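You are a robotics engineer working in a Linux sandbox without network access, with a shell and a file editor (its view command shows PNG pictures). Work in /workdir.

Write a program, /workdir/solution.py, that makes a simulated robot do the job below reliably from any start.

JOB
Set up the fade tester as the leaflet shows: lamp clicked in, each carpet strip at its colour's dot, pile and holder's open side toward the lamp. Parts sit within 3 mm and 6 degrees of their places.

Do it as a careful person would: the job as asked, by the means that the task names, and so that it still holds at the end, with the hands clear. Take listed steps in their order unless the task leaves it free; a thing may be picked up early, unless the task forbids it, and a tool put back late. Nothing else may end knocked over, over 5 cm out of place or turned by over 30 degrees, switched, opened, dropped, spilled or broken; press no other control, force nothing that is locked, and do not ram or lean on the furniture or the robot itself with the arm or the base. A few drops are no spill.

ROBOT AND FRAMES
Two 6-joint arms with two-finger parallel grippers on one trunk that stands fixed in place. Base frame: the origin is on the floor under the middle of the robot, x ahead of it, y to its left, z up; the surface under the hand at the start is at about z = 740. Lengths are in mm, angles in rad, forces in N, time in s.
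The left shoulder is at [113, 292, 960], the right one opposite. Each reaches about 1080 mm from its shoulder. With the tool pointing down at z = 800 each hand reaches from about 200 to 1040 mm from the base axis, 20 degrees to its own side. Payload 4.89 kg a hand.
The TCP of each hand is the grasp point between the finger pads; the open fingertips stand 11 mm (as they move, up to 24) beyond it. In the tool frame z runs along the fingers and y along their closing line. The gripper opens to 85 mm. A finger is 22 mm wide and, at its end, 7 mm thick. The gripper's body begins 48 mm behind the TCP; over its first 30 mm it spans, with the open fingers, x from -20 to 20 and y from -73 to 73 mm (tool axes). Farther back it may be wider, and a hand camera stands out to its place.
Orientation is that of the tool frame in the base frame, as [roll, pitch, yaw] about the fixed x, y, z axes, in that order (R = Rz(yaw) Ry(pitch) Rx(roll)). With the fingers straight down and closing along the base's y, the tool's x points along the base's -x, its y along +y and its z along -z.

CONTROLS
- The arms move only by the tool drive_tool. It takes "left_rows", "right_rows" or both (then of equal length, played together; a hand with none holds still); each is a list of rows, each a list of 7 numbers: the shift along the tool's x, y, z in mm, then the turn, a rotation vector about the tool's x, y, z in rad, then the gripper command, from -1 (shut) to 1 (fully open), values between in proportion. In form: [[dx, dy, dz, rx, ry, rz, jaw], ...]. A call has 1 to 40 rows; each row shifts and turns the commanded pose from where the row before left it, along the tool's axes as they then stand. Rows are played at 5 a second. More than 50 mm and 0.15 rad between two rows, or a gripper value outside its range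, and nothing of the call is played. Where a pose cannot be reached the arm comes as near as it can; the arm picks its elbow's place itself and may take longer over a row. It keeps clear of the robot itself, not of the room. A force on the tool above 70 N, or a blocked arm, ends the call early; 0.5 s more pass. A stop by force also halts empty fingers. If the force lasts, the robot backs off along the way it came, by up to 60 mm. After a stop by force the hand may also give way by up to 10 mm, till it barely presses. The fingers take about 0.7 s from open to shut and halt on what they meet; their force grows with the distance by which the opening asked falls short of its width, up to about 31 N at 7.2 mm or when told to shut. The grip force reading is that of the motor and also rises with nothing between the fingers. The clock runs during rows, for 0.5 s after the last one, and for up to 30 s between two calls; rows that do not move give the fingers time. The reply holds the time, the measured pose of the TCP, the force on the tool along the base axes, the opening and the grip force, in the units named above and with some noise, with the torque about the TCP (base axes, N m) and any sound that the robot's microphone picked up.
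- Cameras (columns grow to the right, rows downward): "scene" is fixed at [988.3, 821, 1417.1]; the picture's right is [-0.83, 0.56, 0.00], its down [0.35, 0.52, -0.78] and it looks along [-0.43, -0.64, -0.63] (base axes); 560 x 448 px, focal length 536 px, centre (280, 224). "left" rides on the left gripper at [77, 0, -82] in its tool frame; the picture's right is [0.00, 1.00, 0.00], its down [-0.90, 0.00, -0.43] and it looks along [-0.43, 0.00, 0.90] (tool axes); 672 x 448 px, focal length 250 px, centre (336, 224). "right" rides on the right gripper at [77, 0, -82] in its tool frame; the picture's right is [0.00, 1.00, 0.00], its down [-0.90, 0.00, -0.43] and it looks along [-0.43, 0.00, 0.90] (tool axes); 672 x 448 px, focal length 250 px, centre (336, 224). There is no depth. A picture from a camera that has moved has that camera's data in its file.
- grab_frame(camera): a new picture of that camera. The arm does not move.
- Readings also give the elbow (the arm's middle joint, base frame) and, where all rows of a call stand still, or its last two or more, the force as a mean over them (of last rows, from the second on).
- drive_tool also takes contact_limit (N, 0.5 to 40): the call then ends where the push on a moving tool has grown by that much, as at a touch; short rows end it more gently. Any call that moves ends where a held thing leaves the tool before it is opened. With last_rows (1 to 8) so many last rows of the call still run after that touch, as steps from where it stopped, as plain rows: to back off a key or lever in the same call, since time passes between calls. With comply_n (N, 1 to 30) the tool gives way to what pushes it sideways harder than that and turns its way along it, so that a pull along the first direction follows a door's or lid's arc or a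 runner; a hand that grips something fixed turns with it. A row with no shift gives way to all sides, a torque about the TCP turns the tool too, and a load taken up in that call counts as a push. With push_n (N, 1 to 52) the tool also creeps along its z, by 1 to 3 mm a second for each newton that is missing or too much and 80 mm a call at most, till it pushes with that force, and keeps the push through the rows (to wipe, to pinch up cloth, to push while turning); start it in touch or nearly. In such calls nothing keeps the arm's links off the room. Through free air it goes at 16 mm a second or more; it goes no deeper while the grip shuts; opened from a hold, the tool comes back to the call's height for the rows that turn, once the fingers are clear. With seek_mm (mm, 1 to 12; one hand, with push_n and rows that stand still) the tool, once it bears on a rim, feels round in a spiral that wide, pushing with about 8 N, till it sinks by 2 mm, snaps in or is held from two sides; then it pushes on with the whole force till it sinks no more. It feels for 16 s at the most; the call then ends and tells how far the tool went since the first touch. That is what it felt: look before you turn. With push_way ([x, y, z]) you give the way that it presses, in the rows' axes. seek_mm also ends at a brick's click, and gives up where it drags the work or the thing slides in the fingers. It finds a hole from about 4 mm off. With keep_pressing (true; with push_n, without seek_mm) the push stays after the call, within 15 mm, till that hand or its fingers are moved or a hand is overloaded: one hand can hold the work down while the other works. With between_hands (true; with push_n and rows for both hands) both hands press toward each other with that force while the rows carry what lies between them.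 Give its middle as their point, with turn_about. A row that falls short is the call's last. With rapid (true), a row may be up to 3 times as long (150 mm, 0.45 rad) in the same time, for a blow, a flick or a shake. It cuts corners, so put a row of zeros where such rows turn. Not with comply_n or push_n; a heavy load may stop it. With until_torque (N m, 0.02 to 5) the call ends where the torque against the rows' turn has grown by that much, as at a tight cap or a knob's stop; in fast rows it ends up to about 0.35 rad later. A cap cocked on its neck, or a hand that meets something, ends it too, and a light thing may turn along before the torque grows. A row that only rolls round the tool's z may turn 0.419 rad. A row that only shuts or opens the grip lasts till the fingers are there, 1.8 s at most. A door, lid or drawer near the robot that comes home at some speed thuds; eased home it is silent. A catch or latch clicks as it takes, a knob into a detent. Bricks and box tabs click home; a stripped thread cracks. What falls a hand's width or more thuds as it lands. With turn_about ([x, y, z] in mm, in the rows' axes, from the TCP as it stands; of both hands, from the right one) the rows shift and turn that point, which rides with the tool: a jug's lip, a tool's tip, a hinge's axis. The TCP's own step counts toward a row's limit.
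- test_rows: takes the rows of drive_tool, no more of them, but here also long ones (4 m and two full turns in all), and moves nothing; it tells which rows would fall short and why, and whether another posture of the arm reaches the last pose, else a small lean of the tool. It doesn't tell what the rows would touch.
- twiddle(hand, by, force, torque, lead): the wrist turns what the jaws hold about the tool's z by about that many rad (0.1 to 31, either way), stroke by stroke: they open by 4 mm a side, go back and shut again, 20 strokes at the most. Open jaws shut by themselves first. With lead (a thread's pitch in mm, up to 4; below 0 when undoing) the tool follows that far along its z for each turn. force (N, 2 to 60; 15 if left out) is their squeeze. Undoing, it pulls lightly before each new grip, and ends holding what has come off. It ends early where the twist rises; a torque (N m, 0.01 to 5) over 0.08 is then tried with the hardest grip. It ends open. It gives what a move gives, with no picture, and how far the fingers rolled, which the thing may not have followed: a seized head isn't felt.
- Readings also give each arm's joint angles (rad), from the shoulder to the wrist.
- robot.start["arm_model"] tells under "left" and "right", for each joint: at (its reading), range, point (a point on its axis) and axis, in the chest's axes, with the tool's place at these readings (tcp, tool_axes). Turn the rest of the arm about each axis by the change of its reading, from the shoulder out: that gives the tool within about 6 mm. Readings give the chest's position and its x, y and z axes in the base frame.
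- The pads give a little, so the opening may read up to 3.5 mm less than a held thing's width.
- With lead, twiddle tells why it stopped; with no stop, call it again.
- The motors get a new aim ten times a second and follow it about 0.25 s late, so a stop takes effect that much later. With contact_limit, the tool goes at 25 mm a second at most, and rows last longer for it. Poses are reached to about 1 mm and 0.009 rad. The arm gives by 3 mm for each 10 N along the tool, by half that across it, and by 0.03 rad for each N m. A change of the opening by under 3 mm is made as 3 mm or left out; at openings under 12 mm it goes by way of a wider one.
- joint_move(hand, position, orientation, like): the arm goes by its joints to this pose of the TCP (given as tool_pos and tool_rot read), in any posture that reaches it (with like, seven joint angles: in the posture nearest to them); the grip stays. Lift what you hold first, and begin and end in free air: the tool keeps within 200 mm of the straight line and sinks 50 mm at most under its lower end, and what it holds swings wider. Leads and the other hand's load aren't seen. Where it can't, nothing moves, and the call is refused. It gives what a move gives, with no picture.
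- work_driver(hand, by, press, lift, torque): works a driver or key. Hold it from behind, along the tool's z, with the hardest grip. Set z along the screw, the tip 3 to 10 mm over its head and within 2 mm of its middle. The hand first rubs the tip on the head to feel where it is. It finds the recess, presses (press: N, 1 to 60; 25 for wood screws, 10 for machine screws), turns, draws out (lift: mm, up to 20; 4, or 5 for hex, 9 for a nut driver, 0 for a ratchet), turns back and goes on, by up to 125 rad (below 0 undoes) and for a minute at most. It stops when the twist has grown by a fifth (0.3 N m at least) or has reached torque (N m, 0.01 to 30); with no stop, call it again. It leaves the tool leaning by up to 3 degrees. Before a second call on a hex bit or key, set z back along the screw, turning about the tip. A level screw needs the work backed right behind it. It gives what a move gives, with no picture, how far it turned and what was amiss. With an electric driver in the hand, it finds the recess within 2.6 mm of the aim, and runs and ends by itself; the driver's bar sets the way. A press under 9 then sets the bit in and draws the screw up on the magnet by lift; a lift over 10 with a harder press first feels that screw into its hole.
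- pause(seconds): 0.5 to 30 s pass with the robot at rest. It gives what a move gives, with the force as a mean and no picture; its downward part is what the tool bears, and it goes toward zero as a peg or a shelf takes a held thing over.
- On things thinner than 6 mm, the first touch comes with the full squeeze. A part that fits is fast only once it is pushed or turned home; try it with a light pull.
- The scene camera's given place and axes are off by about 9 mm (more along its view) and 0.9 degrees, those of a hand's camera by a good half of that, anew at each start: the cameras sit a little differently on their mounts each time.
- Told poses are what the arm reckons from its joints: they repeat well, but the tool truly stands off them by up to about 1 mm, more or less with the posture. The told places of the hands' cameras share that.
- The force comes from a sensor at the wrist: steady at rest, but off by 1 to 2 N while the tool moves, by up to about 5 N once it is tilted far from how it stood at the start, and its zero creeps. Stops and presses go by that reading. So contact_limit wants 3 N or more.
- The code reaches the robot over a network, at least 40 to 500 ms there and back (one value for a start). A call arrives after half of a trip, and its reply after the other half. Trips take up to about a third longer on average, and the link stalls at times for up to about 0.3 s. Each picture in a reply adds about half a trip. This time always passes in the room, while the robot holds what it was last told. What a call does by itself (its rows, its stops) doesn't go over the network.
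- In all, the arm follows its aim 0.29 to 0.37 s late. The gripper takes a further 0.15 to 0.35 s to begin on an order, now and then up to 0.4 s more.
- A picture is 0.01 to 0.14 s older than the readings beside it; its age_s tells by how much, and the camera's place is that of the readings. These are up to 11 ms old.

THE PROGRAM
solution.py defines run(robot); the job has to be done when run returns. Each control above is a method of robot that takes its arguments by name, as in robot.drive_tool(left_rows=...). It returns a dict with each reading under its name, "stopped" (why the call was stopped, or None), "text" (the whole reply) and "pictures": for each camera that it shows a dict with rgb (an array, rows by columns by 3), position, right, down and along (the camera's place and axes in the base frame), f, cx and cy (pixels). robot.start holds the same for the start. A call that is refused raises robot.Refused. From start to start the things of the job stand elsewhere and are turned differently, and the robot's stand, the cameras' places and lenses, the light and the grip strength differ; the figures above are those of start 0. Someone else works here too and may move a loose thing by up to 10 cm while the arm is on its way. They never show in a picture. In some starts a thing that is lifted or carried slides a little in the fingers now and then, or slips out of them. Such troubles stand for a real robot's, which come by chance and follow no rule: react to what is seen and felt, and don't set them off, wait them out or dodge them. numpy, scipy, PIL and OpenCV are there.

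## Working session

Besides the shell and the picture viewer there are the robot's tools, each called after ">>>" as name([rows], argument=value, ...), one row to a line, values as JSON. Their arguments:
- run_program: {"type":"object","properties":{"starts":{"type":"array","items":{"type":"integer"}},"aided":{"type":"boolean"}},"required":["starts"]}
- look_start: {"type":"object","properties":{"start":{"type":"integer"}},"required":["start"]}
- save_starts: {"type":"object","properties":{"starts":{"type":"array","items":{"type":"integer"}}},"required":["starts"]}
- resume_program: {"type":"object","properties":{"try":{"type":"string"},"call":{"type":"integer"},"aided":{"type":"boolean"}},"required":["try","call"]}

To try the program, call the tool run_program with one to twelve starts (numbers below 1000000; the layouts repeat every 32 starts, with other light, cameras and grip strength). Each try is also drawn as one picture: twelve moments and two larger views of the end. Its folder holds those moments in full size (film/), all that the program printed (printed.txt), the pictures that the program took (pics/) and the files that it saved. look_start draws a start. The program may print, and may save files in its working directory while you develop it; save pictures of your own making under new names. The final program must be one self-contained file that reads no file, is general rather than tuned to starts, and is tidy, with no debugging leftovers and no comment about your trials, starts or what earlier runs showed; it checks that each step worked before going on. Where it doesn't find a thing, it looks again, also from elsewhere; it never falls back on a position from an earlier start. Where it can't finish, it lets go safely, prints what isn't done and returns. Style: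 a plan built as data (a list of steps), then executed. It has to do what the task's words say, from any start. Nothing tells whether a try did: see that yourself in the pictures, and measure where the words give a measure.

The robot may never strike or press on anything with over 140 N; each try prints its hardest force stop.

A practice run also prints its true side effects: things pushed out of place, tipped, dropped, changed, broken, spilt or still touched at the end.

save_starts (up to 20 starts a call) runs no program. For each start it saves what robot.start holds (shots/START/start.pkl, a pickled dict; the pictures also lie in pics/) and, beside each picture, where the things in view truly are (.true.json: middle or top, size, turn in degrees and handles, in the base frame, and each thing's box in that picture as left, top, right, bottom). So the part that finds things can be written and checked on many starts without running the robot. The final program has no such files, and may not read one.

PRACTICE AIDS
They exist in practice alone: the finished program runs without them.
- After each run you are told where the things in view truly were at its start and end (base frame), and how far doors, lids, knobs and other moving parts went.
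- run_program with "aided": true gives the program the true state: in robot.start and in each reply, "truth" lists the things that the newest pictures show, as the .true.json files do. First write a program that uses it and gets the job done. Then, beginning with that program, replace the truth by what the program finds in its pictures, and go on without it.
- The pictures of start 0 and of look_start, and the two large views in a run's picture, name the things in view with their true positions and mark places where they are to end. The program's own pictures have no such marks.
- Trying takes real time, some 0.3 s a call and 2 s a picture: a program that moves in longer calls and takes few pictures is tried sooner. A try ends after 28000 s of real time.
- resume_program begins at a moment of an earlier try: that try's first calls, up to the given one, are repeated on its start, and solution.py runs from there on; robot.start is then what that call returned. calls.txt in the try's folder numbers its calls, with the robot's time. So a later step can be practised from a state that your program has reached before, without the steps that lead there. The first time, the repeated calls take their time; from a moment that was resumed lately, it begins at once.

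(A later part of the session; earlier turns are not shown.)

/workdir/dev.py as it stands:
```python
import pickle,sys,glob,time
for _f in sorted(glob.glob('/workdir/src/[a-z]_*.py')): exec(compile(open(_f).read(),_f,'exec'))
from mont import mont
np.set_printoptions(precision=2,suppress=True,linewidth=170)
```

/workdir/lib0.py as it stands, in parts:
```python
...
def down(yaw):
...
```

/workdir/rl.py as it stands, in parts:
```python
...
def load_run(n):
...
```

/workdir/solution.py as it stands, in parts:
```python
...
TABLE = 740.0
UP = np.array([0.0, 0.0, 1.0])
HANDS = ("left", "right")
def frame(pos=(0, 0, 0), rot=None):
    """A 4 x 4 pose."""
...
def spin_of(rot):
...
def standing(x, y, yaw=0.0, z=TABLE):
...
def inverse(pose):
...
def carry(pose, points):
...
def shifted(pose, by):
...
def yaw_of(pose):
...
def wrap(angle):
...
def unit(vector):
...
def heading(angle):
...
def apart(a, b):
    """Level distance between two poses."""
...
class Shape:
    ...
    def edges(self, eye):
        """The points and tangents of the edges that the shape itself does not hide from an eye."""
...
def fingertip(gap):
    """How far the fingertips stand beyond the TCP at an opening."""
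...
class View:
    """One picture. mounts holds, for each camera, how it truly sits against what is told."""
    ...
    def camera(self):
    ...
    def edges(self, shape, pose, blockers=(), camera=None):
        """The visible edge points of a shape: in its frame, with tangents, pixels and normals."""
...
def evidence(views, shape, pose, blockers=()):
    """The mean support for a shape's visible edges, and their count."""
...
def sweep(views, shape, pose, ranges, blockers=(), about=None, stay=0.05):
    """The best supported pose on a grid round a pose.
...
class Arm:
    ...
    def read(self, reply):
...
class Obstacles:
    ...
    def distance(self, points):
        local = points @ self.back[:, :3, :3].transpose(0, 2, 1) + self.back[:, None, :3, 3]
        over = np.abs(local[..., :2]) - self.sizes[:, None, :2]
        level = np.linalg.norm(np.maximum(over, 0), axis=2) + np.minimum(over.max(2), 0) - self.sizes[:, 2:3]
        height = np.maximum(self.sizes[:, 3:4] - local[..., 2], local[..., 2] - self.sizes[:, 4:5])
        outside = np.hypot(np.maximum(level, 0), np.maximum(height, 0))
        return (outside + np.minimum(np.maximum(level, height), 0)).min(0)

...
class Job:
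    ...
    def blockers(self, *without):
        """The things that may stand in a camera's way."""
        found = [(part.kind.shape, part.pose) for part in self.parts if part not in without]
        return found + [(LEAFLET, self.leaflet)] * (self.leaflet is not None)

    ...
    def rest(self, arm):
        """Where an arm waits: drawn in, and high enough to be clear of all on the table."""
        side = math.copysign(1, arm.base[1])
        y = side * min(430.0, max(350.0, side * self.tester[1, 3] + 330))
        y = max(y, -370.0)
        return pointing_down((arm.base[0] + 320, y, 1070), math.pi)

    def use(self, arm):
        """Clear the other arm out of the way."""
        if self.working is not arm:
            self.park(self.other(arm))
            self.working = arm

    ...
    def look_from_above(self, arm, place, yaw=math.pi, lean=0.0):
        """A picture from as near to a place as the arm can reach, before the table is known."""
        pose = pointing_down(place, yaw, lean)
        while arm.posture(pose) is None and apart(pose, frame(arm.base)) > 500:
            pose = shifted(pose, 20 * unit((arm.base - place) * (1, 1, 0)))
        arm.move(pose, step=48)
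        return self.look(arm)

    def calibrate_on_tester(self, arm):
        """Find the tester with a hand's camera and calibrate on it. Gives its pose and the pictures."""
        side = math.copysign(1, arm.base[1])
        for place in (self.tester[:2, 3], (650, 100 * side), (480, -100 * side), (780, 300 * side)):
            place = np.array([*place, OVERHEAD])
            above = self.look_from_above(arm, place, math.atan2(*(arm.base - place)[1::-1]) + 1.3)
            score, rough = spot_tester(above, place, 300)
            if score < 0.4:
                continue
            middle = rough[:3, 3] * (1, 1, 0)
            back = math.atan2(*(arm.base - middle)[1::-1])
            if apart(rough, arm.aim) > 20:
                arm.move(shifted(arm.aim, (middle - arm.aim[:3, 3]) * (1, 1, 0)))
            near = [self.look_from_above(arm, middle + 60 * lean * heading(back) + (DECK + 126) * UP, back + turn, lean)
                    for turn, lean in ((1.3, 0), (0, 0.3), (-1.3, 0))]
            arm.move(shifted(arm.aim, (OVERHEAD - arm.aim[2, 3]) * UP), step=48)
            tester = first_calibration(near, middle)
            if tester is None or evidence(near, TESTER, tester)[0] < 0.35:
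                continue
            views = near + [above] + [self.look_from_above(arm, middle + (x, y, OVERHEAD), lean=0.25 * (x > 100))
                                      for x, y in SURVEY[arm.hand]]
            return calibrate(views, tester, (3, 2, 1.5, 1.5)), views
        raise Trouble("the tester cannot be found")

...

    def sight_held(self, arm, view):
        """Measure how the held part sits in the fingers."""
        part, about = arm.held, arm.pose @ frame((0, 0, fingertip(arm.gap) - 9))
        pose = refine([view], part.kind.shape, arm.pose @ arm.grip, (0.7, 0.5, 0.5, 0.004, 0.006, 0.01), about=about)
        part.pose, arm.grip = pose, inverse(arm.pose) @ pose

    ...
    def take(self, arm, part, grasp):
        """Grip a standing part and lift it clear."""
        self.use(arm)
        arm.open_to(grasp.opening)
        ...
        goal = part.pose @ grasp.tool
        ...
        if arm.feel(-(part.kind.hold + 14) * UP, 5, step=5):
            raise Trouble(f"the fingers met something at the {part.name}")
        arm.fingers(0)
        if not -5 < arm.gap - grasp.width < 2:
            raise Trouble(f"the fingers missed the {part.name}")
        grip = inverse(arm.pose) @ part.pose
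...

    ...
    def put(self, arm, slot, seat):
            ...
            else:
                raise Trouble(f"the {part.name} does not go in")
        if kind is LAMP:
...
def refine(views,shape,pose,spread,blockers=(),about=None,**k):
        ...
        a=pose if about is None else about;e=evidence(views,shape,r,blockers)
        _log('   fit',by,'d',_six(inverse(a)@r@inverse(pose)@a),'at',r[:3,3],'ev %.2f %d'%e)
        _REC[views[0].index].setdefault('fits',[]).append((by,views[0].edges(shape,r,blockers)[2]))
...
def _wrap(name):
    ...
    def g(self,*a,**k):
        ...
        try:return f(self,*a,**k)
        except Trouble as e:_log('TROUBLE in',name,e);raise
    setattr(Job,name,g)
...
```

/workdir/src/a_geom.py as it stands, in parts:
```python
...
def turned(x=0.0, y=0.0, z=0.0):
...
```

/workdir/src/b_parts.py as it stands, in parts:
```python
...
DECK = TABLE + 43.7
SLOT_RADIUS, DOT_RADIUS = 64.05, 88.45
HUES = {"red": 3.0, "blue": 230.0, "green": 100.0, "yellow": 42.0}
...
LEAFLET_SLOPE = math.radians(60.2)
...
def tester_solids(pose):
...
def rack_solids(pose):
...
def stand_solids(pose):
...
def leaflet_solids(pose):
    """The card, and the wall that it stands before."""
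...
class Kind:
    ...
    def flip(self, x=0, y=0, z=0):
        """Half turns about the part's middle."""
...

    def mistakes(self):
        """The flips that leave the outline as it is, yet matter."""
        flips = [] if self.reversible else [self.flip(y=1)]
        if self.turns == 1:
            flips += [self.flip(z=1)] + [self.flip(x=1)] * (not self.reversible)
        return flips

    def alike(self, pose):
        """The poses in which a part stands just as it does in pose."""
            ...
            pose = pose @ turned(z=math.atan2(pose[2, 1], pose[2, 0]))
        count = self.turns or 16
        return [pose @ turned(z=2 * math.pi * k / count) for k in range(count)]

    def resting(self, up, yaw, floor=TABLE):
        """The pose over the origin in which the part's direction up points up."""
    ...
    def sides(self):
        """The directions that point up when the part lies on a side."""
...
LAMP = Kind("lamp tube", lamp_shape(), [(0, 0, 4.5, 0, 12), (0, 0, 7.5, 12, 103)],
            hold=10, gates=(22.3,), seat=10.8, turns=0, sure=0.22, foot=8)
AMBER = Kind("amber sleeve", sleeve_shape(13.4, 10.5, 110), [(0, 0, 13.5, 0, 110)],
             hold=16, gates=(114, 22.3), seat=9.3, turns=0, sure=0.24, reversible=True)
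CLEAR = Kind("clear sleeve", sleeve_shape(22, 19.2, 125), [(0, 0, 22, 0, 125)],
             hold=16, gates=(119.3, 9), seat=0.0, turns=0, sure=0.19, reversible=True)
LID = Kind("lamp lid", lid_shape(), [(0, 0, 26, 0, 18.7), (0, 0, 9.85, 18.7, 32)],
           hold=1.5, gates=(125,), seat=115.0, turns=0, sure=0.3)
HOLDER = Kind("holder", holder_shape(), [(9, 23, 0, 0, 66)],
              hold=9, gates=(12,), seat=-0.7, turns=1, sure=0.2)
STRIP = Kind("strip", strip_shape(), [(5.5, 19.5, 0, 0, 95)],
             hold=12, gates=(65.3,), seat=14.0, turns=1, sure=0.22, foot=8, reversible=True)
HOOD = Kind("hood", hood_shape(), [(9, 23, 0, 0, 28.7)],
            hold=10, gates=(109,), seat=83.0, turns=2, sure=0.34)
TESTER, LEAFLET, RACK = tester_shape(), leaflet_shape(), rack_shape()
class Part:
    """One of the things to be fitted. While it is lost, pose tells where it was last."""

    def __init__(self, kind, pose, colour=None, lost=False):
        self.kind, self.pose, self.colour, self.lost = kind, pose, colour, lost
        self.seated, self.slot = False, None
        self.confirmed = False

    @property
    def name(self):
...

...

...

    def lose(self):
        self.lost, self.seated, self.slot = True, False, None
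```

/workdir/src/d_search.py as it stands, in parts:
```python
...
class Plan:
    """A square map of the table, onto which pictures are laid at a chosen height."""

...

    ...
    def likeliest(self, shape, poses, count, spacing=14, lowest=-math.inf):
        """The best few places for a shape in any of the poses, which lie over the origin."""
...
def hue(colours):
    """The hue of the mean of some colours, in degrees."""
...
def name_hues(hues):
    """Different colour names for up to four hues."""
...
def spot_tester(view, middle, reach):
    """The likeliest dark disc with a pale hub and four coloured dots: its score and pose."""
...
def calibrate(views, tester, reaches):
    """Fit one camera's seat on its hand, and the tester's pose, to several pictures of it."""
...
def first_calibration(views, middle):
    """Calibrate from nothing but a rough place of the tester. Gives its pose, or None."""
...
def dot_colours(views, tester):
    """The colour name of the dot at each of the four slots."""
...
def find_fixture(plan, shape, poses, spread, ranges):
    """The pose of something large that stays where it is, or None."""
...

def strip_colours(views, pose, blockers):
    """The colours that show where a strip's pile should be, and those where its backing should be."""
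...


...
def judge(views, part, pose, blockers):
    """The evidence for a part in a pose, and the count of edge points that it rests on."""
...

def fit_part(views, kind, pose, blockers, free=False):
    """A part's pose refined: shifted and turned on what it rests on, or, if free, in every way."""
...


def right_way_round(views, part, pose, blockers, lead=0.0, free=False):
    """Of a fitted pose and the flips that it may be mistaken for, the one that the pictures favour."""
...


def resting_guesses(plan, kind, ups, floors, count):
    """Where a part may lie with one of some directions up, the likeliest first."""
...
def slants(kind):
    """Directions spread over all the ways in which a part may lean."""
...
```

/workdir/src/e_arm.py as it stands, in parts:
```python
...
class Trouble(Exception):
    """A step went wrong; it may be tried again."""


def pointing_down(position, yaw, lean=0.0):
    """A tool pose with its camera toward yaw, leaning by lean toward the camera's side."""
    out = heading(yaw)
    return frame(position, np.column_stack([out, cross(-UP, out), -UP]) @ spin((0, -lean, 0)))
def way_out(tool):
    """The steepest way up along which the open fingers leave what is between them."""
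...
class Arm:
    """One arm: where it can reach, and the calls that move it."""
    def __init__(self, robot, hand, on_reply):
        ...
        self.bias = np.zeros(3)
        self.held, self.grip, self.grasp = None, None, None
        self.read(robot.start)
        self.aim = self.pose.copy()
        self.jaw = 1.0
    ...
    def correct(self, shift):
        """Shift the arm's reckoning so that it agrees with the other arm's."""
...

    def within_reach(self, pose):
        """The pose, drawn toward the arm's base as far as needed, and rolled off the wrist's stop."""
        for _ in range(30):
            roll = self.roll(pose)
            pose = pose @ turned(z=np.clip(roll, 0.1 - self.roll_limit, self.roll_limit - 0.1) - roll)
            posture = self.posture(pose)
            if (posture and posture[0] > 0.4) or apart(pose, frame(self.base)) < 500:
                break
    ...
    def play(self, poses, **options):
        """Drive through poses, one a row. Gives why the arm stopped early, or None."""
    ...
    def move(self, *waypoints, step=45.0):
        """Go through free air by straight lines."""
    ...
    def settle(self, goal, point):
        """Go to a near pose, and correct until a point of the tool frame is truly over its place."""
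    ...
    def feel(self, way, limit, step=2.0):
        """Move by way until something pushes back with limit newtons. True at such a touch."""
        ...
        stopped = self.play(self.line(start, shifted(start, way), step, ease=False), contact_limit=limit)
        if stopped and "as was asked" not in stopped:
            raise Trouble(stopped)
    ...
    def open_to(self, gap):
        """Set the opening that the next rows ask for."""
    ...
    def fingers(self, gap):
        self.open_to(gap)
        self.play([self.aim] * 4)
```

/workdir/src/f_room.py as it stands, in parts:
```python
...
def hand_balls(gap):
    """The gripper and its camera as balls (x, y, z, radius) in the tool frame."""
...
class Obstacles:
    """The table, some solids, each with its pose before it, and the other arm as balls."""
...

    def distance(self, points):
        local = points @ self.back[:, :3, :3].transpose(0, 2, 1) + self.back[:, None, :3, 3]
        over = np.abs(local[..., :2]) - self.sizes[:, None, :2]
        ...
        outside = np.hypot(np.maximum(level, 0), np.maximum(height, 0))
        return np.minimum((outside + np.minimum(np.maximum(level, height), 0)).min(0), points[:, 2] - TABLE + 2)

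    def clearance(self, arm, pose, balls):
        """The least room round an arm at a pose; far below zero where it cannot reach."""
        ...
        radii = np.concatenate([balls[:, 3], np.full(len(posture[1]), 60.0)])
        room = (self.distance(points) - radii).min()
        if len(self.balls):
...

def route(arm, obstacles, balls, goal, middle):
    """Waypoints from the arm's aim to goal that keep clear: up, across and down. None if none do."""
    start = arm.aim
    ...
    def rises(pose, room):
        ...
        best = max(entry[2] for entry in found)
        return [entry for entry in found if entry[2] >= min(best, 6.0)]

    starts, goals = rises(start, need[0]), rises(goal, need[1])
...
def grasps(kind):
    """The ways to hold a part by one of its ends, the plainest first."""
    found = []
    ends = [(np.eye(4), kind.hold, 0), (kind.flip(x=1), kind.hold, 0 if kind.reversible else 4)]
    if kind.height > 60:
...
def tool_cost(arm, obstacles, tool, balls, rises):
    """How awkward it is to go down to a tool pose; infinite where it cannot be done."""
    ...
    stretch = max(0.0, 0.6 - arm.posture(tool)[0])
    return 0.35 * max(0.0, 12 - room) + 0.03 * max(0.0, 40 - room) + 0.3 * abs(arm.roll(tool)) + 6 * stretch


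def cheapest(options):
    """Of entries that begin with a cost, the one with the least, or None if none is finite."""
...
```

View /workdir/view/ov.png

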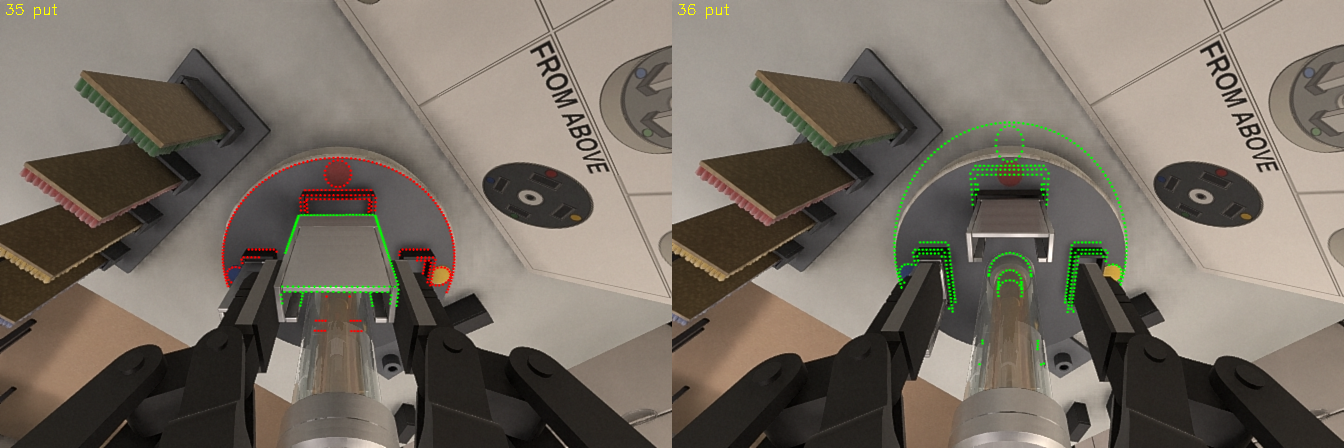

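```bash
cd /workdir && cat > /tmp/q.py <<'E'
from rl import *
D,R,view=load_run(7)
for i in (34,35,36):
    v=view(i);print(i,R[i]['tool'][:3,3],np.degrees(Rotation.from_matrix(R[i]['tool'][:3,:3]).as_euler('xyz')),v.told[:3,3],v.told[:3,2],(inverse(R[i]['tool'])@v.told)[:3,3])
F=sorted(glob.glob('runs/007_start0/pics/*.json'));print(F[-3:]);print(open(F[-1]).read()[:600])
E
python3 - <<'E'
exec(open('/tmp/q.py').read())
E
grep -n "def settle" -A12 runs/007_start0/solution.py
```

```text
34 [753.6 364.2 855.8] [-179.97    0.11  170.  ] [678.  378.6 937.2] [ 0.43 -0.08 -0.9 ] [ 76.79   1.   -81.55]
35 [698.  75. 894.] [-179.97   -0.11   -0.11] [775.3  75.7 975.7] [-0.43 -0.   -0.9 ] [ 77.46  -0.9  -81.54]
36 [697.8  74.6 895.9] [-179.91    0.     -0.11] [774.9  75.5 977.5] [-0.43  0.   -0.9 ] [ 77.1   -1.18 -81.6 ]
['runs/007_start0/pics/192_left.json', 'runs/007_start0/pics/199_left.json', 'runs/007_start0/pics/207_left.json']
{"position": [774.9, 75.5, 977.5], "right": [-0.0011, -1.0, -0.001], "down": [-0.9028, 0.0006, 0.4301], "along": [-0.4301, 0.0013, -0.9028], "f": 249.9, "cx": 336.0, "cy": 224.0, "age_s": 0.099}
711:    def settle(self, goal, point):
712-        """Go to a near pose, and correct until a point of the tool frame is truly over its place."""
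713-        self.move(goal, step=15)
714-        for _ in range(3):
715-            miss = (carry(goal, point) - carry(self.pose, point)) * (1, 1, 0)
716-            if np.linalg.norm(miss) < 0.4:
717-                break
718-            self.play([shifted(self.aim, 0.7 * miss)] * 2)
719-
720-    def feel(self, way, limit, step=2.0):
721-        """Move by way until something pushes back with limit newtons. True at such a touch."""
722-        start = self.aim.copy()
723-        stopped = self.play(self.line(start, shifted(start, way), step, ease=False), contact_limit=limit)
```

```bash
cd /workdir && cp src/h_job.py old_h_job.txt && cat > src/g_scene.py <<'E'
# ---------------------------------------------------------------- what is on the table

# A place for a part: its pose in a fixture's frame (with no fixture, in the base frame), the
# heights over it at which the part's foot has to enter something, and the tester's slot.
Place = namedtuple("Place", "fixture pose gates slot")

STOCK = (LAMP, AMBER, CLEAR, LID) + (HOLDER, HOOD) * 4
SUPPORTS = {LID: CLEAR, STRIP: HOLDER, HOOD: STRIP}


def yaws(whole, step):
    return np.radians(np.arange(0, whole, step))


class Scene:
    """Where the fixtures and the parts are, as far as the pictures have shown it."""

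    def __init__(self):
        self.fixtures, self.parts, self.dots = {}, [], []
        self.stand = self.area = None
        self.clicked = False

    @property
    def tester(self):
        return self.fixtures[TESTER]

    @property
    def lost(self):
        return [part for part in self.parts if part.lost]

    def seated(self, kind, slot):
        return next((part for part in self.parts if part.kind is kind and part.seated and part.slot == slot), None)

    def blockers(self, *without):
        """The things that may stand in a camera's way."""
        return ([(shape, pose) for shape, pose in self.fixtures.items() if shape not in without]
                + [(part.kind.shape, part.pose) for part in self.parts if not part.lost and part not in without])

    def solids(self, *without):
        solids = tester_solids(self.tester) + rack_solids(self.fixtures[RACK]) + leaflet_solids(self.fixtures[LEAFLET])
        if self.stand is not None:
            solids += stand_solids(self.stand)
        return solids + [solid for part in self.parts if not part.lost and part not in without for solid in part.solids]

    def room(self, part, pose):
        """The gap between a part in a pose and all else but the table; below zero where they overlap."""
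        points = carry(pose, np.vstack([part.kind.hull, part.kind.centre]))
        return float(Obstacles(self.solids(part)).gaps(points).min())

    # ------------------------------------------------------------ places

    def where(self, place):
        return place.pose if place.fixture is None else self.fixtures[place.fixture] @ place.pose

    def seat(self, kind, slot):
        pose = frame(kind.seat * UP)
        if slot is not None:
            pose = turned(z=slot * math.pi / 2) @ frame((SLOT_RADIUS, 0, 0)) @ pose
        return Place(TESTER, pose, [gate - kind.seat for gate in kind.gates], slot)

    def free_seats(self, part):
        """The seats that are ready for a part."""
        kind = part.kind
        slots = [None] if kind.round else [slot for slot in range(4) if part.colour in (None, self.dots[slot])]
        return [self.seat(kind, slot) for slot in slots if self.seated(kind, slot) in (None, part)
                and (kind not in SUPPORTS or self.seated(SUPPORTS[kind], slot))]

    def stores(self, part):
        """The free places in the rack or the stand, for a part that is kept there."""
        places = []
        if part.kind is STRIP:
            places = [Place(RACK, standing(x, 0, yaw, STRIP.foot), [21.2], None)
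                      for x in RACK_PLACES for yaw in (0, math.pi)]
        elif part.kind is LAMP and self.stand is not None:
            places = [Place(None, self.stand @ frame(LAMP.foot * UP), [12.0], None)]
        return [place for place in places
                if all(each is part or each.lost or apart(each.pose, self.where(place)) > 25 for each in self.parts)]

    def rests(self, part):
        """Places to put a part down: upright, or on its side if it has to be turned over."""
        kind, middle = part.kind, self.tester[:3, 3]
        if kind.foot and part.pose[2, 2] > -0.5:
            return self.stores(part)
        steps = np.arange(-400, 401, 20)
        spots = np.array([(middle[0] + x, middle[1] + y, TABLE + 10) for x in steps for y in steps])
        spots = spots[self.area.find_simplex(spots[:, :2]) >= 0]
        obstacles = Obstacles(self.solids(part))
        room = np.minimum(obstacles.gaps(spots), obstacles.gaps(spots + 90 * UP) - 25)
        merit = np.minimum(room, 75) - 0.15 * np.maximum(0, np.hypot(spots[:, 0], spots[:, 1]) - 680)
        ups = kind.sides()[:2] if part.pose[2, 2] < -0.5 else [UP]
        places = []
        for _ in range(5):
            spot = spots[merit.argmax()]
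            merit[np.linalg.norm(spots - spot, axis=1) < 70] = -1e3
            poses = [shifted(kind.resting(up, yaw), spot * (1, 1, 0)) for up in ups for yaw in yaws(360, 30)]
            places += [Place(None, pose, [0.0], None) for pose in poses if self.room(part, pose) > 12]
        return places

    # ------------------------------------------------------------ finding

    def take_stock(self, views):
        """Find the leaflet, the rack and the parts. False if the pictures do not show the first two."""
        plan = Plan(views, self.tester[:3, 3], 500)
        leaflet = find_fixture(plan, LEAFLET, [standing(0, 0, yaw) @ turned(x=LEAFLET_SLOPE) for yaw in yaws(360, 2)],
                               (5, 5, 5, 0.03, 0.03, 0.03), {0: (100, 3), 1: (6, 2)})
        rack = find_rack(plan)
        if leaflet is None or rack is None:
            return False
        self.fixtures.update({LEAFLET: leaflet, RACK: rack})
        self.find_strips(views)
        self.parts += [Part(kind, self.tester, lost=True) for kind in STOCK]
        found = []
        for kind in dict.fromkeys(STOCK):
            poses = [kind.resting(UP, yaw, TABLE + kind.foot) for yaw in yaws(360 / (kind.turns or 360), 10)]
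            lowest = TABLE + kind.foot + kind.height / 2
            for _, pose in plan.likeliest(kind.shape, poses, STOCK.count(kind) + 5, lowest=lowest):
                value, pose = fit_and_judge(views, Part(kind, pose), pose, self.blockers(), upright=True)
                found.append((value - kind.sure, kind, pose))
        for lead, kind, pose in sorted(found, key=lambda entry: -entry[0]):
            part = next((part for part in self.lost if part.kind is kind), None)
            if part and lead > 0 and self.room(part, pose) > 0:
                part.pose, part.lost = pose, False
                if kind is LAMP:
                    self.stand = standing(*pose[:2, 3])
        self.area = Delaunay([part.middle[:2] for part in self.parts] + list(carry(self.tester, 60 * np.eye(3))[:, :2]))
        return True

    def find_strips(self, views):
        self.parts = [Part(STRIP, self.fixtures[RACK] @ frame((x, 0, STRIP.foot))) for x in RACK_PLACES]
        for part in self.parts:
            value, part.pose = fit_and_judge(views, part, part.pose, self.blockers(part), upright=True)
            part.lost = value < STRIP.sure - 0.06
        piles = {part: strip_colours(views, part.pose, self.blockers(part))[0] for part in self.parts if not part.lost}
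        piles = {part: colours for part, colours in piles.items() if len(colours)}
        names = dict(zip(piles, name_hues([hue(colours) for colours in piles.values()])))
        others = [name for name in HUES if name not in names.values()]
        for part in self.parts:
            part.lost, part.colour = part not in names, names.get(part) or others.pop()

    def search(self, views, middle):
        """Look for the lost parts round a place: in their seats, at rest on any face, or leaning."""
        plan = Plan(views, middle, 240)
        if any(part.kind is STRIP for part in self.lost) and self.missing(views, RACK, self.fixtures[RACK], RACK):
            rack = find_rack(plan)
            self.fixtures[RACK] = self.fixtures[RACK] if rack is None else rack
        floors = [0.0] + [DECK - TABLE + rise for rise in (0, 12) if apart(frame(middle), self.tester) < 260]
        for part in self.lost:
            kind, blockers = part.kind, self.blockers(part)
            found = []
            for place in self.free_seats(part) + self.stores(part):
                value, pose = fit_and_judge(views, part, self.where(place), blockers, upright=True)
                error = inverse(self.where(place)) @ pose
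                if np.linalg.norm(error[:3, 3]) < 3:
                    home = place.fixture is TESTER and (kind.turns != 1 or error[0, 0] > 0)
                    found.append((value + 0.04, pose, place if home else None))
            flat = [UP] + [-UP] * (not kind.reversible) + kind.sides()
            for ups, free in ((flat, False), (slants(kind), True)):
                if max((entry[0] for entry in found), default=0) > kind.sure + 0.12:
                    break
                guesses = resting_guesses(plan, kind, ups, floors + [8.0] * (not free), 3 if free else 6)
                for guess in [guess for guess in guesses if self.room(part, guess) > -8][:10]:
                    value, pose = fit_and_judge(views, part, guess, blockers, free=free)
                    if self.at_rest(part, pose):
                        found.append((value - 0.04 * free, pose, None))
            value, pose, place = max(found, key=lambda entry: entry[0], default=(0, None, None))
            if value > kind.sure:
                part.confirmed = np.linalg.norm(carry(pose, kind.centre) - part.middle) < 3
                part.pose, part.lost = pose, False
                if place and (kind is not LAMP or self.clicked):
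                    part.seated, part.slot = True, place.slot

    def at_rest(self, part, pose):
        """Whether a part could lie so: inside nothing, and borne by the table or by something else."""
        room, over = self.room(part, pose), part.kind.lowest(pose) - TABLE
        flat = np.abs(pose[2, :3]).max() > 0.98 or (part.kind.round and abs(pose[2, 2]) < 0.2)
        return room > -4 and over > -3 and (room < 8 or (over < 3 and (flat or part.kind is LID)))

    def missing(self, views, shape, pose, thing):
        """Whether the pictures show a thing's place well, and the thing is not there."""
        blockers = self.blockers(thing)
        value, count = evidence(views, shape, pose, blockers)
        if value > 0.15 or count < 0.4 * len(shape.edges(np.array([200.0, 200.0, 400.0]))[0]):
            return False
        pose = refine(views, shape, pose, (2, 2, 1, 0, 0, 0.03), blockers)
        return evidence(views, shape, pose, blockers)[0] < 0.1

    def check(self, views, *without):
        """Mark the parts as lost that near pictures show to be gone."""
        for part in self.parts:
            near = [view for view in views if np.linalg.norm(view.camera[:3, 3] - part.middle) < 380]
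            if not (part.lost or part.confirmed or part in without) and self.missing(near, part.kind.shape, part.pose, part):
                part.lose()

    # ------------------------------------------------------------ measuring from near by

    def sight_fixture(self, view, shape):
        """Take a fixture's pose afresh from a picture; what is seated on it goes along."""
        before, blockers = self.fixtures[shape], self.blockers(shape)
        pose = sweep([view], shape, before, {0: (5, 1), 1: (5, 1), 2: (1, 1)}, blockers)
        pose = refine([view], shape, pose, (2, 2, 0.7, 0, 0, 0.004), blockers)
        if evidence([view], shape, pose, blockers)[0] < 0.22:
            return False
        self.move_fixture(shape, pose)
        return True

    def move_fixture(self, shape, pose):
        for part in self.parts:
            if part.seated and shape is TESTER:
                part.pose = pose @ inverse(self.tester) @ part.pose
        self.fixtures[shape] = pose

    def sight_loose(self, view, part):
        """Fit a loose part near where it was last seen. True if it is there, and the same way round."""
        kind, blockers = part.kind, self.blockers(part)
        upright = part.pose[2, 2] > 0.99
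        ranges = {0: (5, 0.7), 1: (5, 0.7)} if kind.round and upright else {0: (5, 1), 1: (5, 1), 5: (0.16, 0.04)}
        pose = sweep([view], kind.shape, part.pose, ranges, blockers, frame(part.middle))
        value, pose = fit_and_judge([view], part, pose, blockers, lead=0.04, upright=upright and not part.strayed)
        if value < 0.6 * kind.sure:
            part.lose()
            return False
        same = np.linalg.norm(spin_of(part.pose[:3, :3].T @ pose[:3, :3])) < 1
        part.pose = pose
        return same

    def aim_for(self, view, kind, place):
        """The pose in which a part has to go down, from what it goes into or onto."""
        target = self.where(place)
        support = self.seated(SUPPORTS.get(kind), place.slot) if place.fixture is TESTER else None
        if support is None:
            return target
        below = support.kind
        support.pose = refine([view], below.shape, support.pose, (1, 1, 0.3, 0.005, 0.01, 0.02), self.blockers(support))
        top = carry(support.pose, below.height * UP)
        turn = 0.0 if kind.round else wrap(2 * (yaw_of(support.pose) - yaw_of(target))) / 2
        return standing(top[0], top[1], yaw_of(target) + turn, target[2, 3])

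    def sight_put(self, view, part, place):
        """Check a part that has just been let go. True if it stands in its place."""
        kind, blockers = part.kind, self.blockers(part)
        part.pose = refine([view], kind.shape, part.pose, (1, 1, 1, 0.005, 0.01, 0.02), blockers)
        error = inverse(self.where(place)) @ part.pose
        near = np.linalg.norm(carry(error, kind.centre) - kind.centre) < 4 and error[2, 2] > math.cos(0.1)
        return near and evidence([view], kind.shape, part.pose, blockers)[0] > 0.5 * kind.sure


E
cat > src/h_job.py <<'E'
# ---------------------------------------------------------------- the job

# A step of the plan: what to do, with which kind of part, and at the dot of which colour.
Step = namedtuple("Step", "action kind colour", defaults=(None, None))
Way = namedtuple("Way", "cost arm part source grasp place")

PLAN = ([Step("fit", kind) for kind in (LAMP, AMBER, CLEAR, LID)]
        + [Step("fit", kind, colour) for kind in (HOLDER, STRIP, HOOD) for colour in HUES]
        + [Step("inspect")])
TRIES = 12
OVERHEAD = TABLE + 310
SURVEY = {"right": [(-40, -170), (-230, -140), (-220, 50), (110, -90)],
          "left": [(130, 40), (130, 210), (0, 240), (-150, 200)]}
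# Sideways offsets at which a part is offered to an opening; each round begins with a new look.
PROBES = [[radius * heading(math.radians(angle)) for radius, angle in offsets] for offsets in (
    [(0, 0), (1.2, 0), (1.2, 120), (1.2, 240)], [(0, 0), (1.2, 60), (1.2, 180), (1.2, 300)],
    [(2.4, angle) for angle in range(0, 360, 72)], [(2.4, angle) for angle in range(36, 360, 72)])]


def describe(step):
    if step.kind is None:
        return "the last look at the tester"
    return f"the {step.kind.name}" + (f" at the {step.colour} dot" if step.colour else "")


class Job:
    def __init__(self, robot):
        self.robot, self.scene = robot, Scene()
        self.arms = {hand: Arm(robot, hand, self.take_reply) for hand in HANDS}
        self.mounts = {name: np.eye(4) for name in robot.start["pictures"]}
        self.working = None
        self.inspected = False

    # ------------------------------------------------------------ senses

    def take_reply(self, reply):
        for arm in self.arms.values():
            arm.read(reply)
            if arm.held and arm.held.kind is LAMP and any(
                    "heard" in line and ("snap" in line or "click" in line) for line in reply["text"].splitlines()):
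                self.scene.clicked = True

    def look(self, arm):
        picture = self.robot.grab_frame(camera=arm.hand)["pictures"][arm.hand]
        view = View(arm.hand, picture, self.mounts, arm.pose, arm.gap)
        view.correct(arm.bias)
        return view

    def sight_held(self, arm, view):
        """Measure how the held part sits in the fingers, where it may have slid."""
        part = arm.held
        shape, blockers = part.kind.shape, self.scene.blockers(part)
        pinch = arm.pose @ frame((0, 0, fingertip(arm.gap) - 9))
        firm = refine([view], shape, part.pose, (0.7, 0.5, 0.5, 0.004, 0.006, 0.01), blockers, pinch)
        slid = sweep([view], shape, part.pose, {0: (8, 1), 2: (14, 1), 4: (0.24, 0.03)}, blockers, pinch)
        slid = refine([view], shape, slid, (1.5, 0.5, 1.5, 0.004, 0.04, 0.01), blockers, pinch)
        gain = evidence([view], shape, slid, blockers)[0] - evidence([view], shape, firm, blockers)[0]
        part.pose = slid if gain > 0.05 else firm
        arm.grip = inverse(arm.pose) @ part.pose

    # ------------------------------------------------------------ getting about

    def other(self, arm):
        return next(each for each in self.arms.values() if each is not arm)

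    def rest(self, arm):
        """Where an arm waits: drawn in, and high enough to be clear of all on the table."""
        side = math.copysign(1, arm.base[1])
        y = side * min(430.0, max(350.0, side * self.scene.tester[1, 3] + 330))
        return pointing_down((arm.base[0] + 320, max(y, -370.0), 1070), math.pi)

    def obstacles(self, arm, *without):
        other = self.other(arm)
        pose, balls = self.rest(other), hand_balls(85)
        balls = balls[balls[:, 3] > 12]
        links = [(*point, 60) for point in other.posture(pose)[1]]
        return Obstacles(self.scene.solids(*without),
                         np.vstack([np.column_stack([carry(pose, balls[:, :3]), balls[:, 3]]), links]))

    def use(self, arm):
        """Clear the other arm out of the way."""
        if self.working is not arm:
            self.park(self.other(arm))
            self.working = arm

    def park(self, arm):
        goal = self.rest(arm)
        if np.linalg.norm(arm.aim[:3, 3] - goal[:3, 3]) < 8:
            return
        if self.scene.parts:
            self.travel(arm, goal)
        else:
            arm.move(shifted(arm.aim, max(0.0, goal[2, 3] - arm.aim[2, 3]) * UP), goal)

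    def travel(self, arm, goal):
        """Go to a pose by a free way. An empty hand keeps over the tallest part, wherever that may stand."""
        if arm.held:
            hull = carry(arm.grip, arm.held.kind.hull)
            balls, floor = np.vstack([hand_balls(arm.grasp.width), np.column_stack([hull, 0 * hull[:, 0]])]), TABLE
        else:
            balls = np.vstack([hand_balls(round(arm.gap)), hand_balls(round(42.7 * (arm.jaw + 1)))])
            floor = TABLE + CLEAR.height + 35
        way = route(arm, self.obstacles(arm, arm.held), balls, goal, self.scene.tester[:3, 3], floor)
        if way is None:
            raise Trouble(f"there is no free way for the {arm.hand} arm")
        arm.move(*[pose for before, pose in zip([arm.aim] + way, way) if not np.allclose(before, pose)] or [goal])

    # ------------------------------------------------------------ looking round

    def look_from(self, arm, place, yaw=math.pi, lean=0.0):
        """A picture from as near to a place as the arm can reach, before the table is known."""
        arm.move(arm.within_reach(pointing_down(place, yaw, lean)), step=48)
        return self.look(arm)

    def survey(self, arm, spread):
        middle = self.scene.tester[:3, 3] * (1, 1, 0)
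        return [self.look_from(arm, middle + (spread * x, spread * y, OVERHEAD), lean=0.25 * (x > 100))
                for x, y in SURVEY[arm.hand]]

    def calibrate_on_tester(self, arm):
        """Find the tester with a hand's camera and calibrate on it. Gives its pose and the pictures."""
        side = math.copysign(1, arm.base[1])
        for place in (self.scene.tester[:2, 3], (650, 100 * side), (480, -100 * side), (780, 300 * side)):
            place = np.array([*place, OVERHEAD])
            above = self.look_from(arm, place, math.atan2(*(arm.base - place)[1::-1]) + 1.3)
            score, rough = spot_tester(above, place, 300)
            if score < 0.4:
                continue
            middle = rough[:3, 3] * (1, 1, 0)
            back = math.atan2(*(arm.base - middle)[1::-1])
            if apart(rough, arm.aim) > 20:
                arm.move(arm.within_reach(shifted(arm.aim, (middle - arm.aim[:3, 3]) * (1, 1, 0))))
            near = [self.look_from(arm, middle + 60 * lean * heading(back) + (DECK + 126) * UP, back + turn, lean)
                    for turn, lean in ((1.3, 0), (0, 0.3), (-1.3, 0))]
            arm.move(arm.within_reach(shifted(arm.aim, (OVERHEAD - arm.aim[2, 3]) * UP)), step=48)
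            tester = first_calibration(near, middle)
            if tester is None or evidence(near, TESTER, tester)[0] < 0.35:
                continue
            if not self.scene.dots:
                self.scene.fixtures[TESTER] = tester
            views = near + [above] + self.survey(arm, 1.0)
            return calibrate(views, tester, (3, 2, 1.5, 1.5)), views
        raise Trouble("the tester cannot be found")

    def look_round(self):
        """Find the tester, calibrate both hand cameras on it, and find all else."""
        scene = self.scene
        start = [View(name, picture, self.mounts) for name, picture in self.robot.start["pictures"].items()]
        scene.fixtures[TESTER] = max((spot_tester(view, np.array([650, 0]), 400) for view in start),
                                     key=lambda found: found[0])[1]
        views = []
        for arm in self.arms.values():
            self.use(arm)
            tester, seen = self.calibrate_on_tester(arm)
            if views:
                for each in (arm, *seen):
                    each.correct(scene.tester[:3, 3] - tester[:3, 3])
            else:
                scene.fixtures[TESTER], scene.dots = tester, dot_colours(seen, tester)
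            views += seen
        for spread in (0.6, 1.25):
            if scene.take_stock(views):
                return
            views = []
            for arm in self.arms.values():
                self.use(arm)
                views += self.survey(arm, spread)
        if not scene.take_stock(views):
            raise Trouble("the leaflet or the rack cannot be found")

    def look_about(self, middle, twist=0.0):
        """Pictures of a place from up to four sides."""
        arm = min(self.arms.values(), key=lambda arm: apart(frame(middle), frame(arm.base)) - 120 * (arm is self.working))
        self.use(arm)
        arm.open_to(85)
        obstacles, views = self.obstacles(arm), []
        inward = unit((self.scene.tester[:3, 3] - middle) * (1, 1, 0))
        turns = (-2.2, -0.75, 0.75, 2.2)
        for turn in turns[::1 if arm.roll(arm.aim) > 0 else -1]:
            yaw = math.atan2(*(arm.base - middle)[1::-1]) + turn + twist
            place = (middle + 35 * heading(yaw)) * (1, 1, 0)
            poses = [arm.within_reach(pointing_down(place + (TABLE + height) * UP + shift * inward, yaw))
                     for shift in (0, 60, 120) for height in (200, 250, 310)]
            pose = next((pose for pose in poses if obstacles.clearance(arm, pose, hand_balls(85)) > 30), None)
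            if pose is not None:
                self.travel(arm, pose)
                views.append(self.look(arm))
        return views

    def find_lost(self):
        """Search for lost parts where they were last, then from other sides, then all over the table."""
        scene = self.scene
        while scene.lost:
            part, middle = scene.lost[0], scene.tester[:3, 3]
            last = part.middle
            around = [(middle + 250 * heading(angle), 0.0) for angle in yaws(360, 60)] + [(middle, 0.3)]
            for place, twist in [(last, 0.0), (last, 0.5)] + sorted(around, key=lambda entry: np.linalg.norm(entry[0] - last)):
                views = self.look_about(place, twist)
                if len(views) > 1:
                    scene.check(views)
                    scene.search(views, place)
                if not part.lost:
                    break
            else:
                raise Stuck(f"the {part.name} cannot be found")

    # ------------------------------------------------------------ choosing

    def best_way(self, part, places, limit, plain):
        """The cheapest way under a limit to take a part to one of some places, or None."""
        kind, best = part.kind, None
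        sources = kind.alike(part.pose)
        for arm in self.arms.values():
            obstacles = self.obstacles(arm, part)
            for grasp in grasps(kind):
                cost = grasp.cost + (arm is not self.working)
                if cost >= limit:
                    break
                if plain and not grasp.plain:
                    continue
                taking = cheapest((tool_cost(arm, obstacles, source @ fitted.tool, fitted.balls, (0, 20, 45)), source, fitted)
                                  for source in sources for fitted in [grasp.fitted(kind, source)] if fitted)
                if taking is None or cost + taking[0] >= limit:
                    continue
                putting = self.best_place(arm, obstacles, taking[2].tool, grasp.balls, places)
                if putting and cost + taking[0] + putting[0] < limit:
                    limit = cost + taking[0] + putting[0]
                    best = Way(limit, arm, part, *taking[1:], putting[1])
        return best

    def best_place(self, arm, obstacles, tool, balls, places):
        return cheapest((tool_cost(arm, obstacles, self.scene.where(place) @ tool, balls, (0, 20, 45, place.gates[0] + 28)), place)
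                        for place in places)

    def choose(self, parts, seat):
        """The best way to seat one of some parts, or else to put one down where it can be gripped anew."""
        seats = variants(parts[0].kind, [seat])
        way = cheapest(way for part in parts for way in [self.best_way(part, seats, 14, True)] if way)
        if way is None:
            ways = [self.best_way(part, seats, 30, True) for part in parts]
            ways += [self.best_way(part, variants(part.kind, self.scene.rests(part)), 40, False) for part in parts]
            way = min((way for way in ways if way), key=lambda way: way.cost + 8 * (way.place.fixture is not TESTER), default=None)
        if way is None:
            raise Trouble(f"there is no way to take the {parts[0].name}")
        return way

    # ------------------------------------------------------------ taking and putting

    def take(self, arm, part, grasp):
        """Grip a loose part and lift it."""
        self.use(arm)
        arm.grasp = grasp
        arm.open_to(grasp.opening)
        tool = part.pose @ grasp.tool
        self.travel(arm, shifted(tool, 45 * way_out(tool)))
        view = self.look(arm)
        if not self.scene.sight_loose(view, part):
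            raise Trouble(f"the {part.name} is not as it was")
        self.scene.check([view], part)
        if self.scene.lost:
            raise Trouble(f"the {self.scene.lost[0].name} is not where it was")
        tool = part.pose @ grasp.tool
        arm.settle(shifted(tool, 36 * way_out(tool)), (0, 0, 10))
        arm.busy = True
        if arm.feel(-36 * way_out(tool), 5, step=5):
            part.lose()
            raise Trouble(f"the fingers met something at the {part.name}")
        arm.fingers(0)
        if not -5 < arm.gap - grasp.width < 2.5:
            part.lose()
            raise Trouble(f"the fingers missed the {part.name}")
        offset = carry(inverse(arm.pose) @ part.pose, grasp.tool[:3, 3])
        arm.held, arm.grip = part, shifted(inverse(grasp.tool), offset * (1, 0, 1))
        part.confirmed = False
        arm.move(shifted(arm.aim, 30 * UP), step=12)

    def put(self, arm, place):
        """Bring the held part to a place, through each of its gates, let it go and check it."""
        scene, part = self.scene, arm.held
        above = place.gates[0] + 28
        self.travel(arm, shifted(scene.where(place), above * UP) @ inverse(arm.grip))
        for gate, then in zip(place.gates, [gate + 12 for gate in place.gates[1:]] + [-6]):
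            self.enter(arm, place, gate, then)
        if part.kind is LAMP and place.fixture is TESTER:
            self.click(arm)
        arm.let_go()
        view = self.look(arm)
        if place.fixture:
            scene.sight_fixture(view, place.fixture)
        if not scene.sight_put(view, part, place):
            part.lose()
            raise Trouble(f"the {part.name} did not stay in its place")
        part.seated, part.slot = place.fixture is TESTER, place.slot

    def enter(self, arm, place, gate, then):
        """Offer the held part to the opening at the height gate, and go on down to then, or home."""
        scene, part = self.scene, arm.held

        def height():
            return part.pose[2, 3] - scene.where(place)[2, 3]

        for offsets in PROBES:
            view = self.look(arm)
            self.sight_held(arm, view)
            if place.fixture and not scene.sight_fixture(view, place.fixture):
                raise Trouble(f"the place for the {part.name} is not where it was")
            target = scene.aim_for(view, part.kind, place)
            for offset in offsets:
                goal = shifted(target, offset + (gate + 4) * UP) @ inverse(arm.grip)
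                if self.obstacles(arm, part).clearance(arm, shifted(goal, (max(then, 0) - gate - 4) * UP), hand_balls(arm.grasp.width)) < -3:
                    raise Trouble(f"the {part.name} has slid too far in the fingers")
                if height() > gate + 10:
                    arm.move(shifted(goal, (height() - gate - 4) * UP), step=15)
                    arm.feel((gate + 5 - height()) * UP, 5, step=4)
                arm.settle(goal, arm.grip[:3, 3])
                touched = arm.feel((max(then, gate - 5) - height()) * UP, 4, step=1.5)
                if not touched and gate - 5 > then:
                    touched = arm.feel((then - height()) * UP, 6, step=3 if gate - then > 25 else 1.5)
                if (not touched and then > 0) or (then < 0 and self.bottom_out(arm, gate, height)):
                    return
                arm.move(shifted(arm.aim, (gate + 4 - height()) * UP), step=12)
        raise Trouble(f"the {part.name} does not go in")

    def bottom_out(self, arm, gate, height):
        """Whether the held part is right down. One that is in, but seems to stick, is looked at and pressed."""
        if abs(height()) > 1.8 and height() < gate - 4:
            self.sight_held(arm, self.look(arm))
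            if height() > 1.8:
                arm.feel(-(height() + 8) * UP, 12, step=1.5)
        return height() < 2.2

    def click(self, arm):
        """Press the lamp home. It is in once it snaps, or holds against a light pull."""
        start = arm.aim.copy()
        for _ in range(3):
            if not self.scene.clicked:
                arm.feel(-6 * UP, 25, step=0.7)
        arm.move(start, step=4)
        if not self.scene.clicked and not arm.feel(7 * UP, 3, step=0.7):
            raise Trouble("the lamp does not click in")
        self.scene.clicked = True

    def free_hand(self):
        """After a mishap: put down what the hand holds, or open it and draw it back."""
        arm = self.working
        if arm.held:
            places = variants(arm.held.kind, self.scene.rests(arm.held))
            found = self.best_place(arm, self.obstacles(arm, arm.held), inverse(arm.grip), arm.grasp.balls, places)
            if found is None:
                raise Stuck(f"there is nowhere to put down the {arm.held.name}")
            self.put(arm, found[1])
        elif arm.busy:
            arm.let_go()

    # ------------------------------------------------------------ the steps

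    def slot(self, step):
        return self.scene.dots.index(step.colour) if step.colour else None

    def done(self, step):
        if step.kind is None:
            return self.inspected and not self.scene.lost
        return bool(self.scene.dots) and self.scene.seated(step.kind, self.slot(step)) is not None

    def fit(self, step):
        """Take a part toward its seat; all the way, unless it needs a new grip."""
        self.inspected = False
        parts = [part for part in self.scene.parts
                 if part.kind is step.kind and not part.seated and part.colour in (None, step.colour)]
        way = self.choose(parts, self.scene.seat(step.kind, self.slot(step)))
        way.part.pose = way.source
        self.take(way.arm, way.part, way.grasp)
        self.put(way.arm, way.place)

    def inspect(self, _):
        """Look from all sides that every part is still in its place."""
        self.scene.check(self.look_about(self.scene.tester[:3, 3]))
        self.inspected = True

    def carry_out(self, plan):
        """Do the first step that is not done, again and again; a mishap may undo one."""
        tries = Counter()
        while not all(map(self.done, plan)):
            step = next(step for step in plan if not self.done(step))
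            tries[step] += 1
            if tries[step] > TRIES:
                raise Stuck(f"{describe(step)} failed {TRIES} times")
            try:
                self.free_hand()
                if self.scene.lost:
                    self.find_lost()
                elif not self.done(step):
                    getattr(self, step.action)(step)
            except Trouble as trouble:
                print(f"At {describe(step)}: {trouble}.")

    def withdraw(self):
        """Leave both hands empty and clear of the table."""
        for action in (self.free_hand, lambda: self.park(self.working)):
            try:
                action()
            except (Trouble, Stuck, self.robot.Refused) as trouble:
                print(f"While withdrawing: {trouble}.")


def run(robot):
    job = Job(robot)
    try:
        job.look_round()
        job.carry_out(PLAN)
    except (Trouble, Stuck, robot.Refused) as trouble:
        print(f"Stopped: {trouble}.")
    job.withdraw()
    left = [describe(step) for step in PLAN if not job.done(step)]
    print("Not done: " + "; ".join(left) + "." if left else "The fade tester is set up.")
E
python3 - <<'E'
import re
def sub(f,a,b,n=1):
    s=open(f).read();assert a in s,(f,a);open(f,'w').write(s.replace(a,b,n))
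f='src/b_parts.py'
sub(f,'''        count = self.turns or 16
        return [pose @ turned(z=2 * math.pi * k / count) for k in range(count)]''','''        count = self.turns or 16
        ends = [pose] + [pose @ self.flip(x=1)] * self.reversible
        return [end @ turned(z=2 * math.pi * k / count) for end in ends for k in range(count) if end[2, 2] > -0.9
                or not self.reversible]''')
sub(f,'''    """One of the things to be fitted. While it is lost, pose tells where it was last."""''','''    """One of the things to be fitted.

    While it is lost, pose tells where it was last. strayed: it has been lost at some time;
    confirmed: it was taken for lost, but found just where it had been.
    """''')
sub(f,"        self.confirmed = False\n","        self.strayed = self.confirmed = False\n")
sub(f,"        self.lost, self.seated, self.slot = True, False, None","        self.lost, self.strayed, self.seated, self.slot = True, True, False, None")
sub(f,'''    def mistakes(self):
        """The flips that leave the outline as it is, yet matter."""
        flips = [] if self.reversible else [self.flip(y=1)]
        if self.turns == 1:
            flips += [self.flip(z=1)] + [self.flip(x=1)] * (not self.reversible)
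        return flips''','''    def mistakes(self, upright):
        """The flips that leave the outline much as it is, yet matter."""
        flips = [self.flip(z=1)] * (self.turns == 1)
        if not (self.reversible or upright):
            flips += [self.flip(y=1)] + [self.flip(x=1)] * (self.turns == 1)
        return flips''')
f='src/d_search.py'
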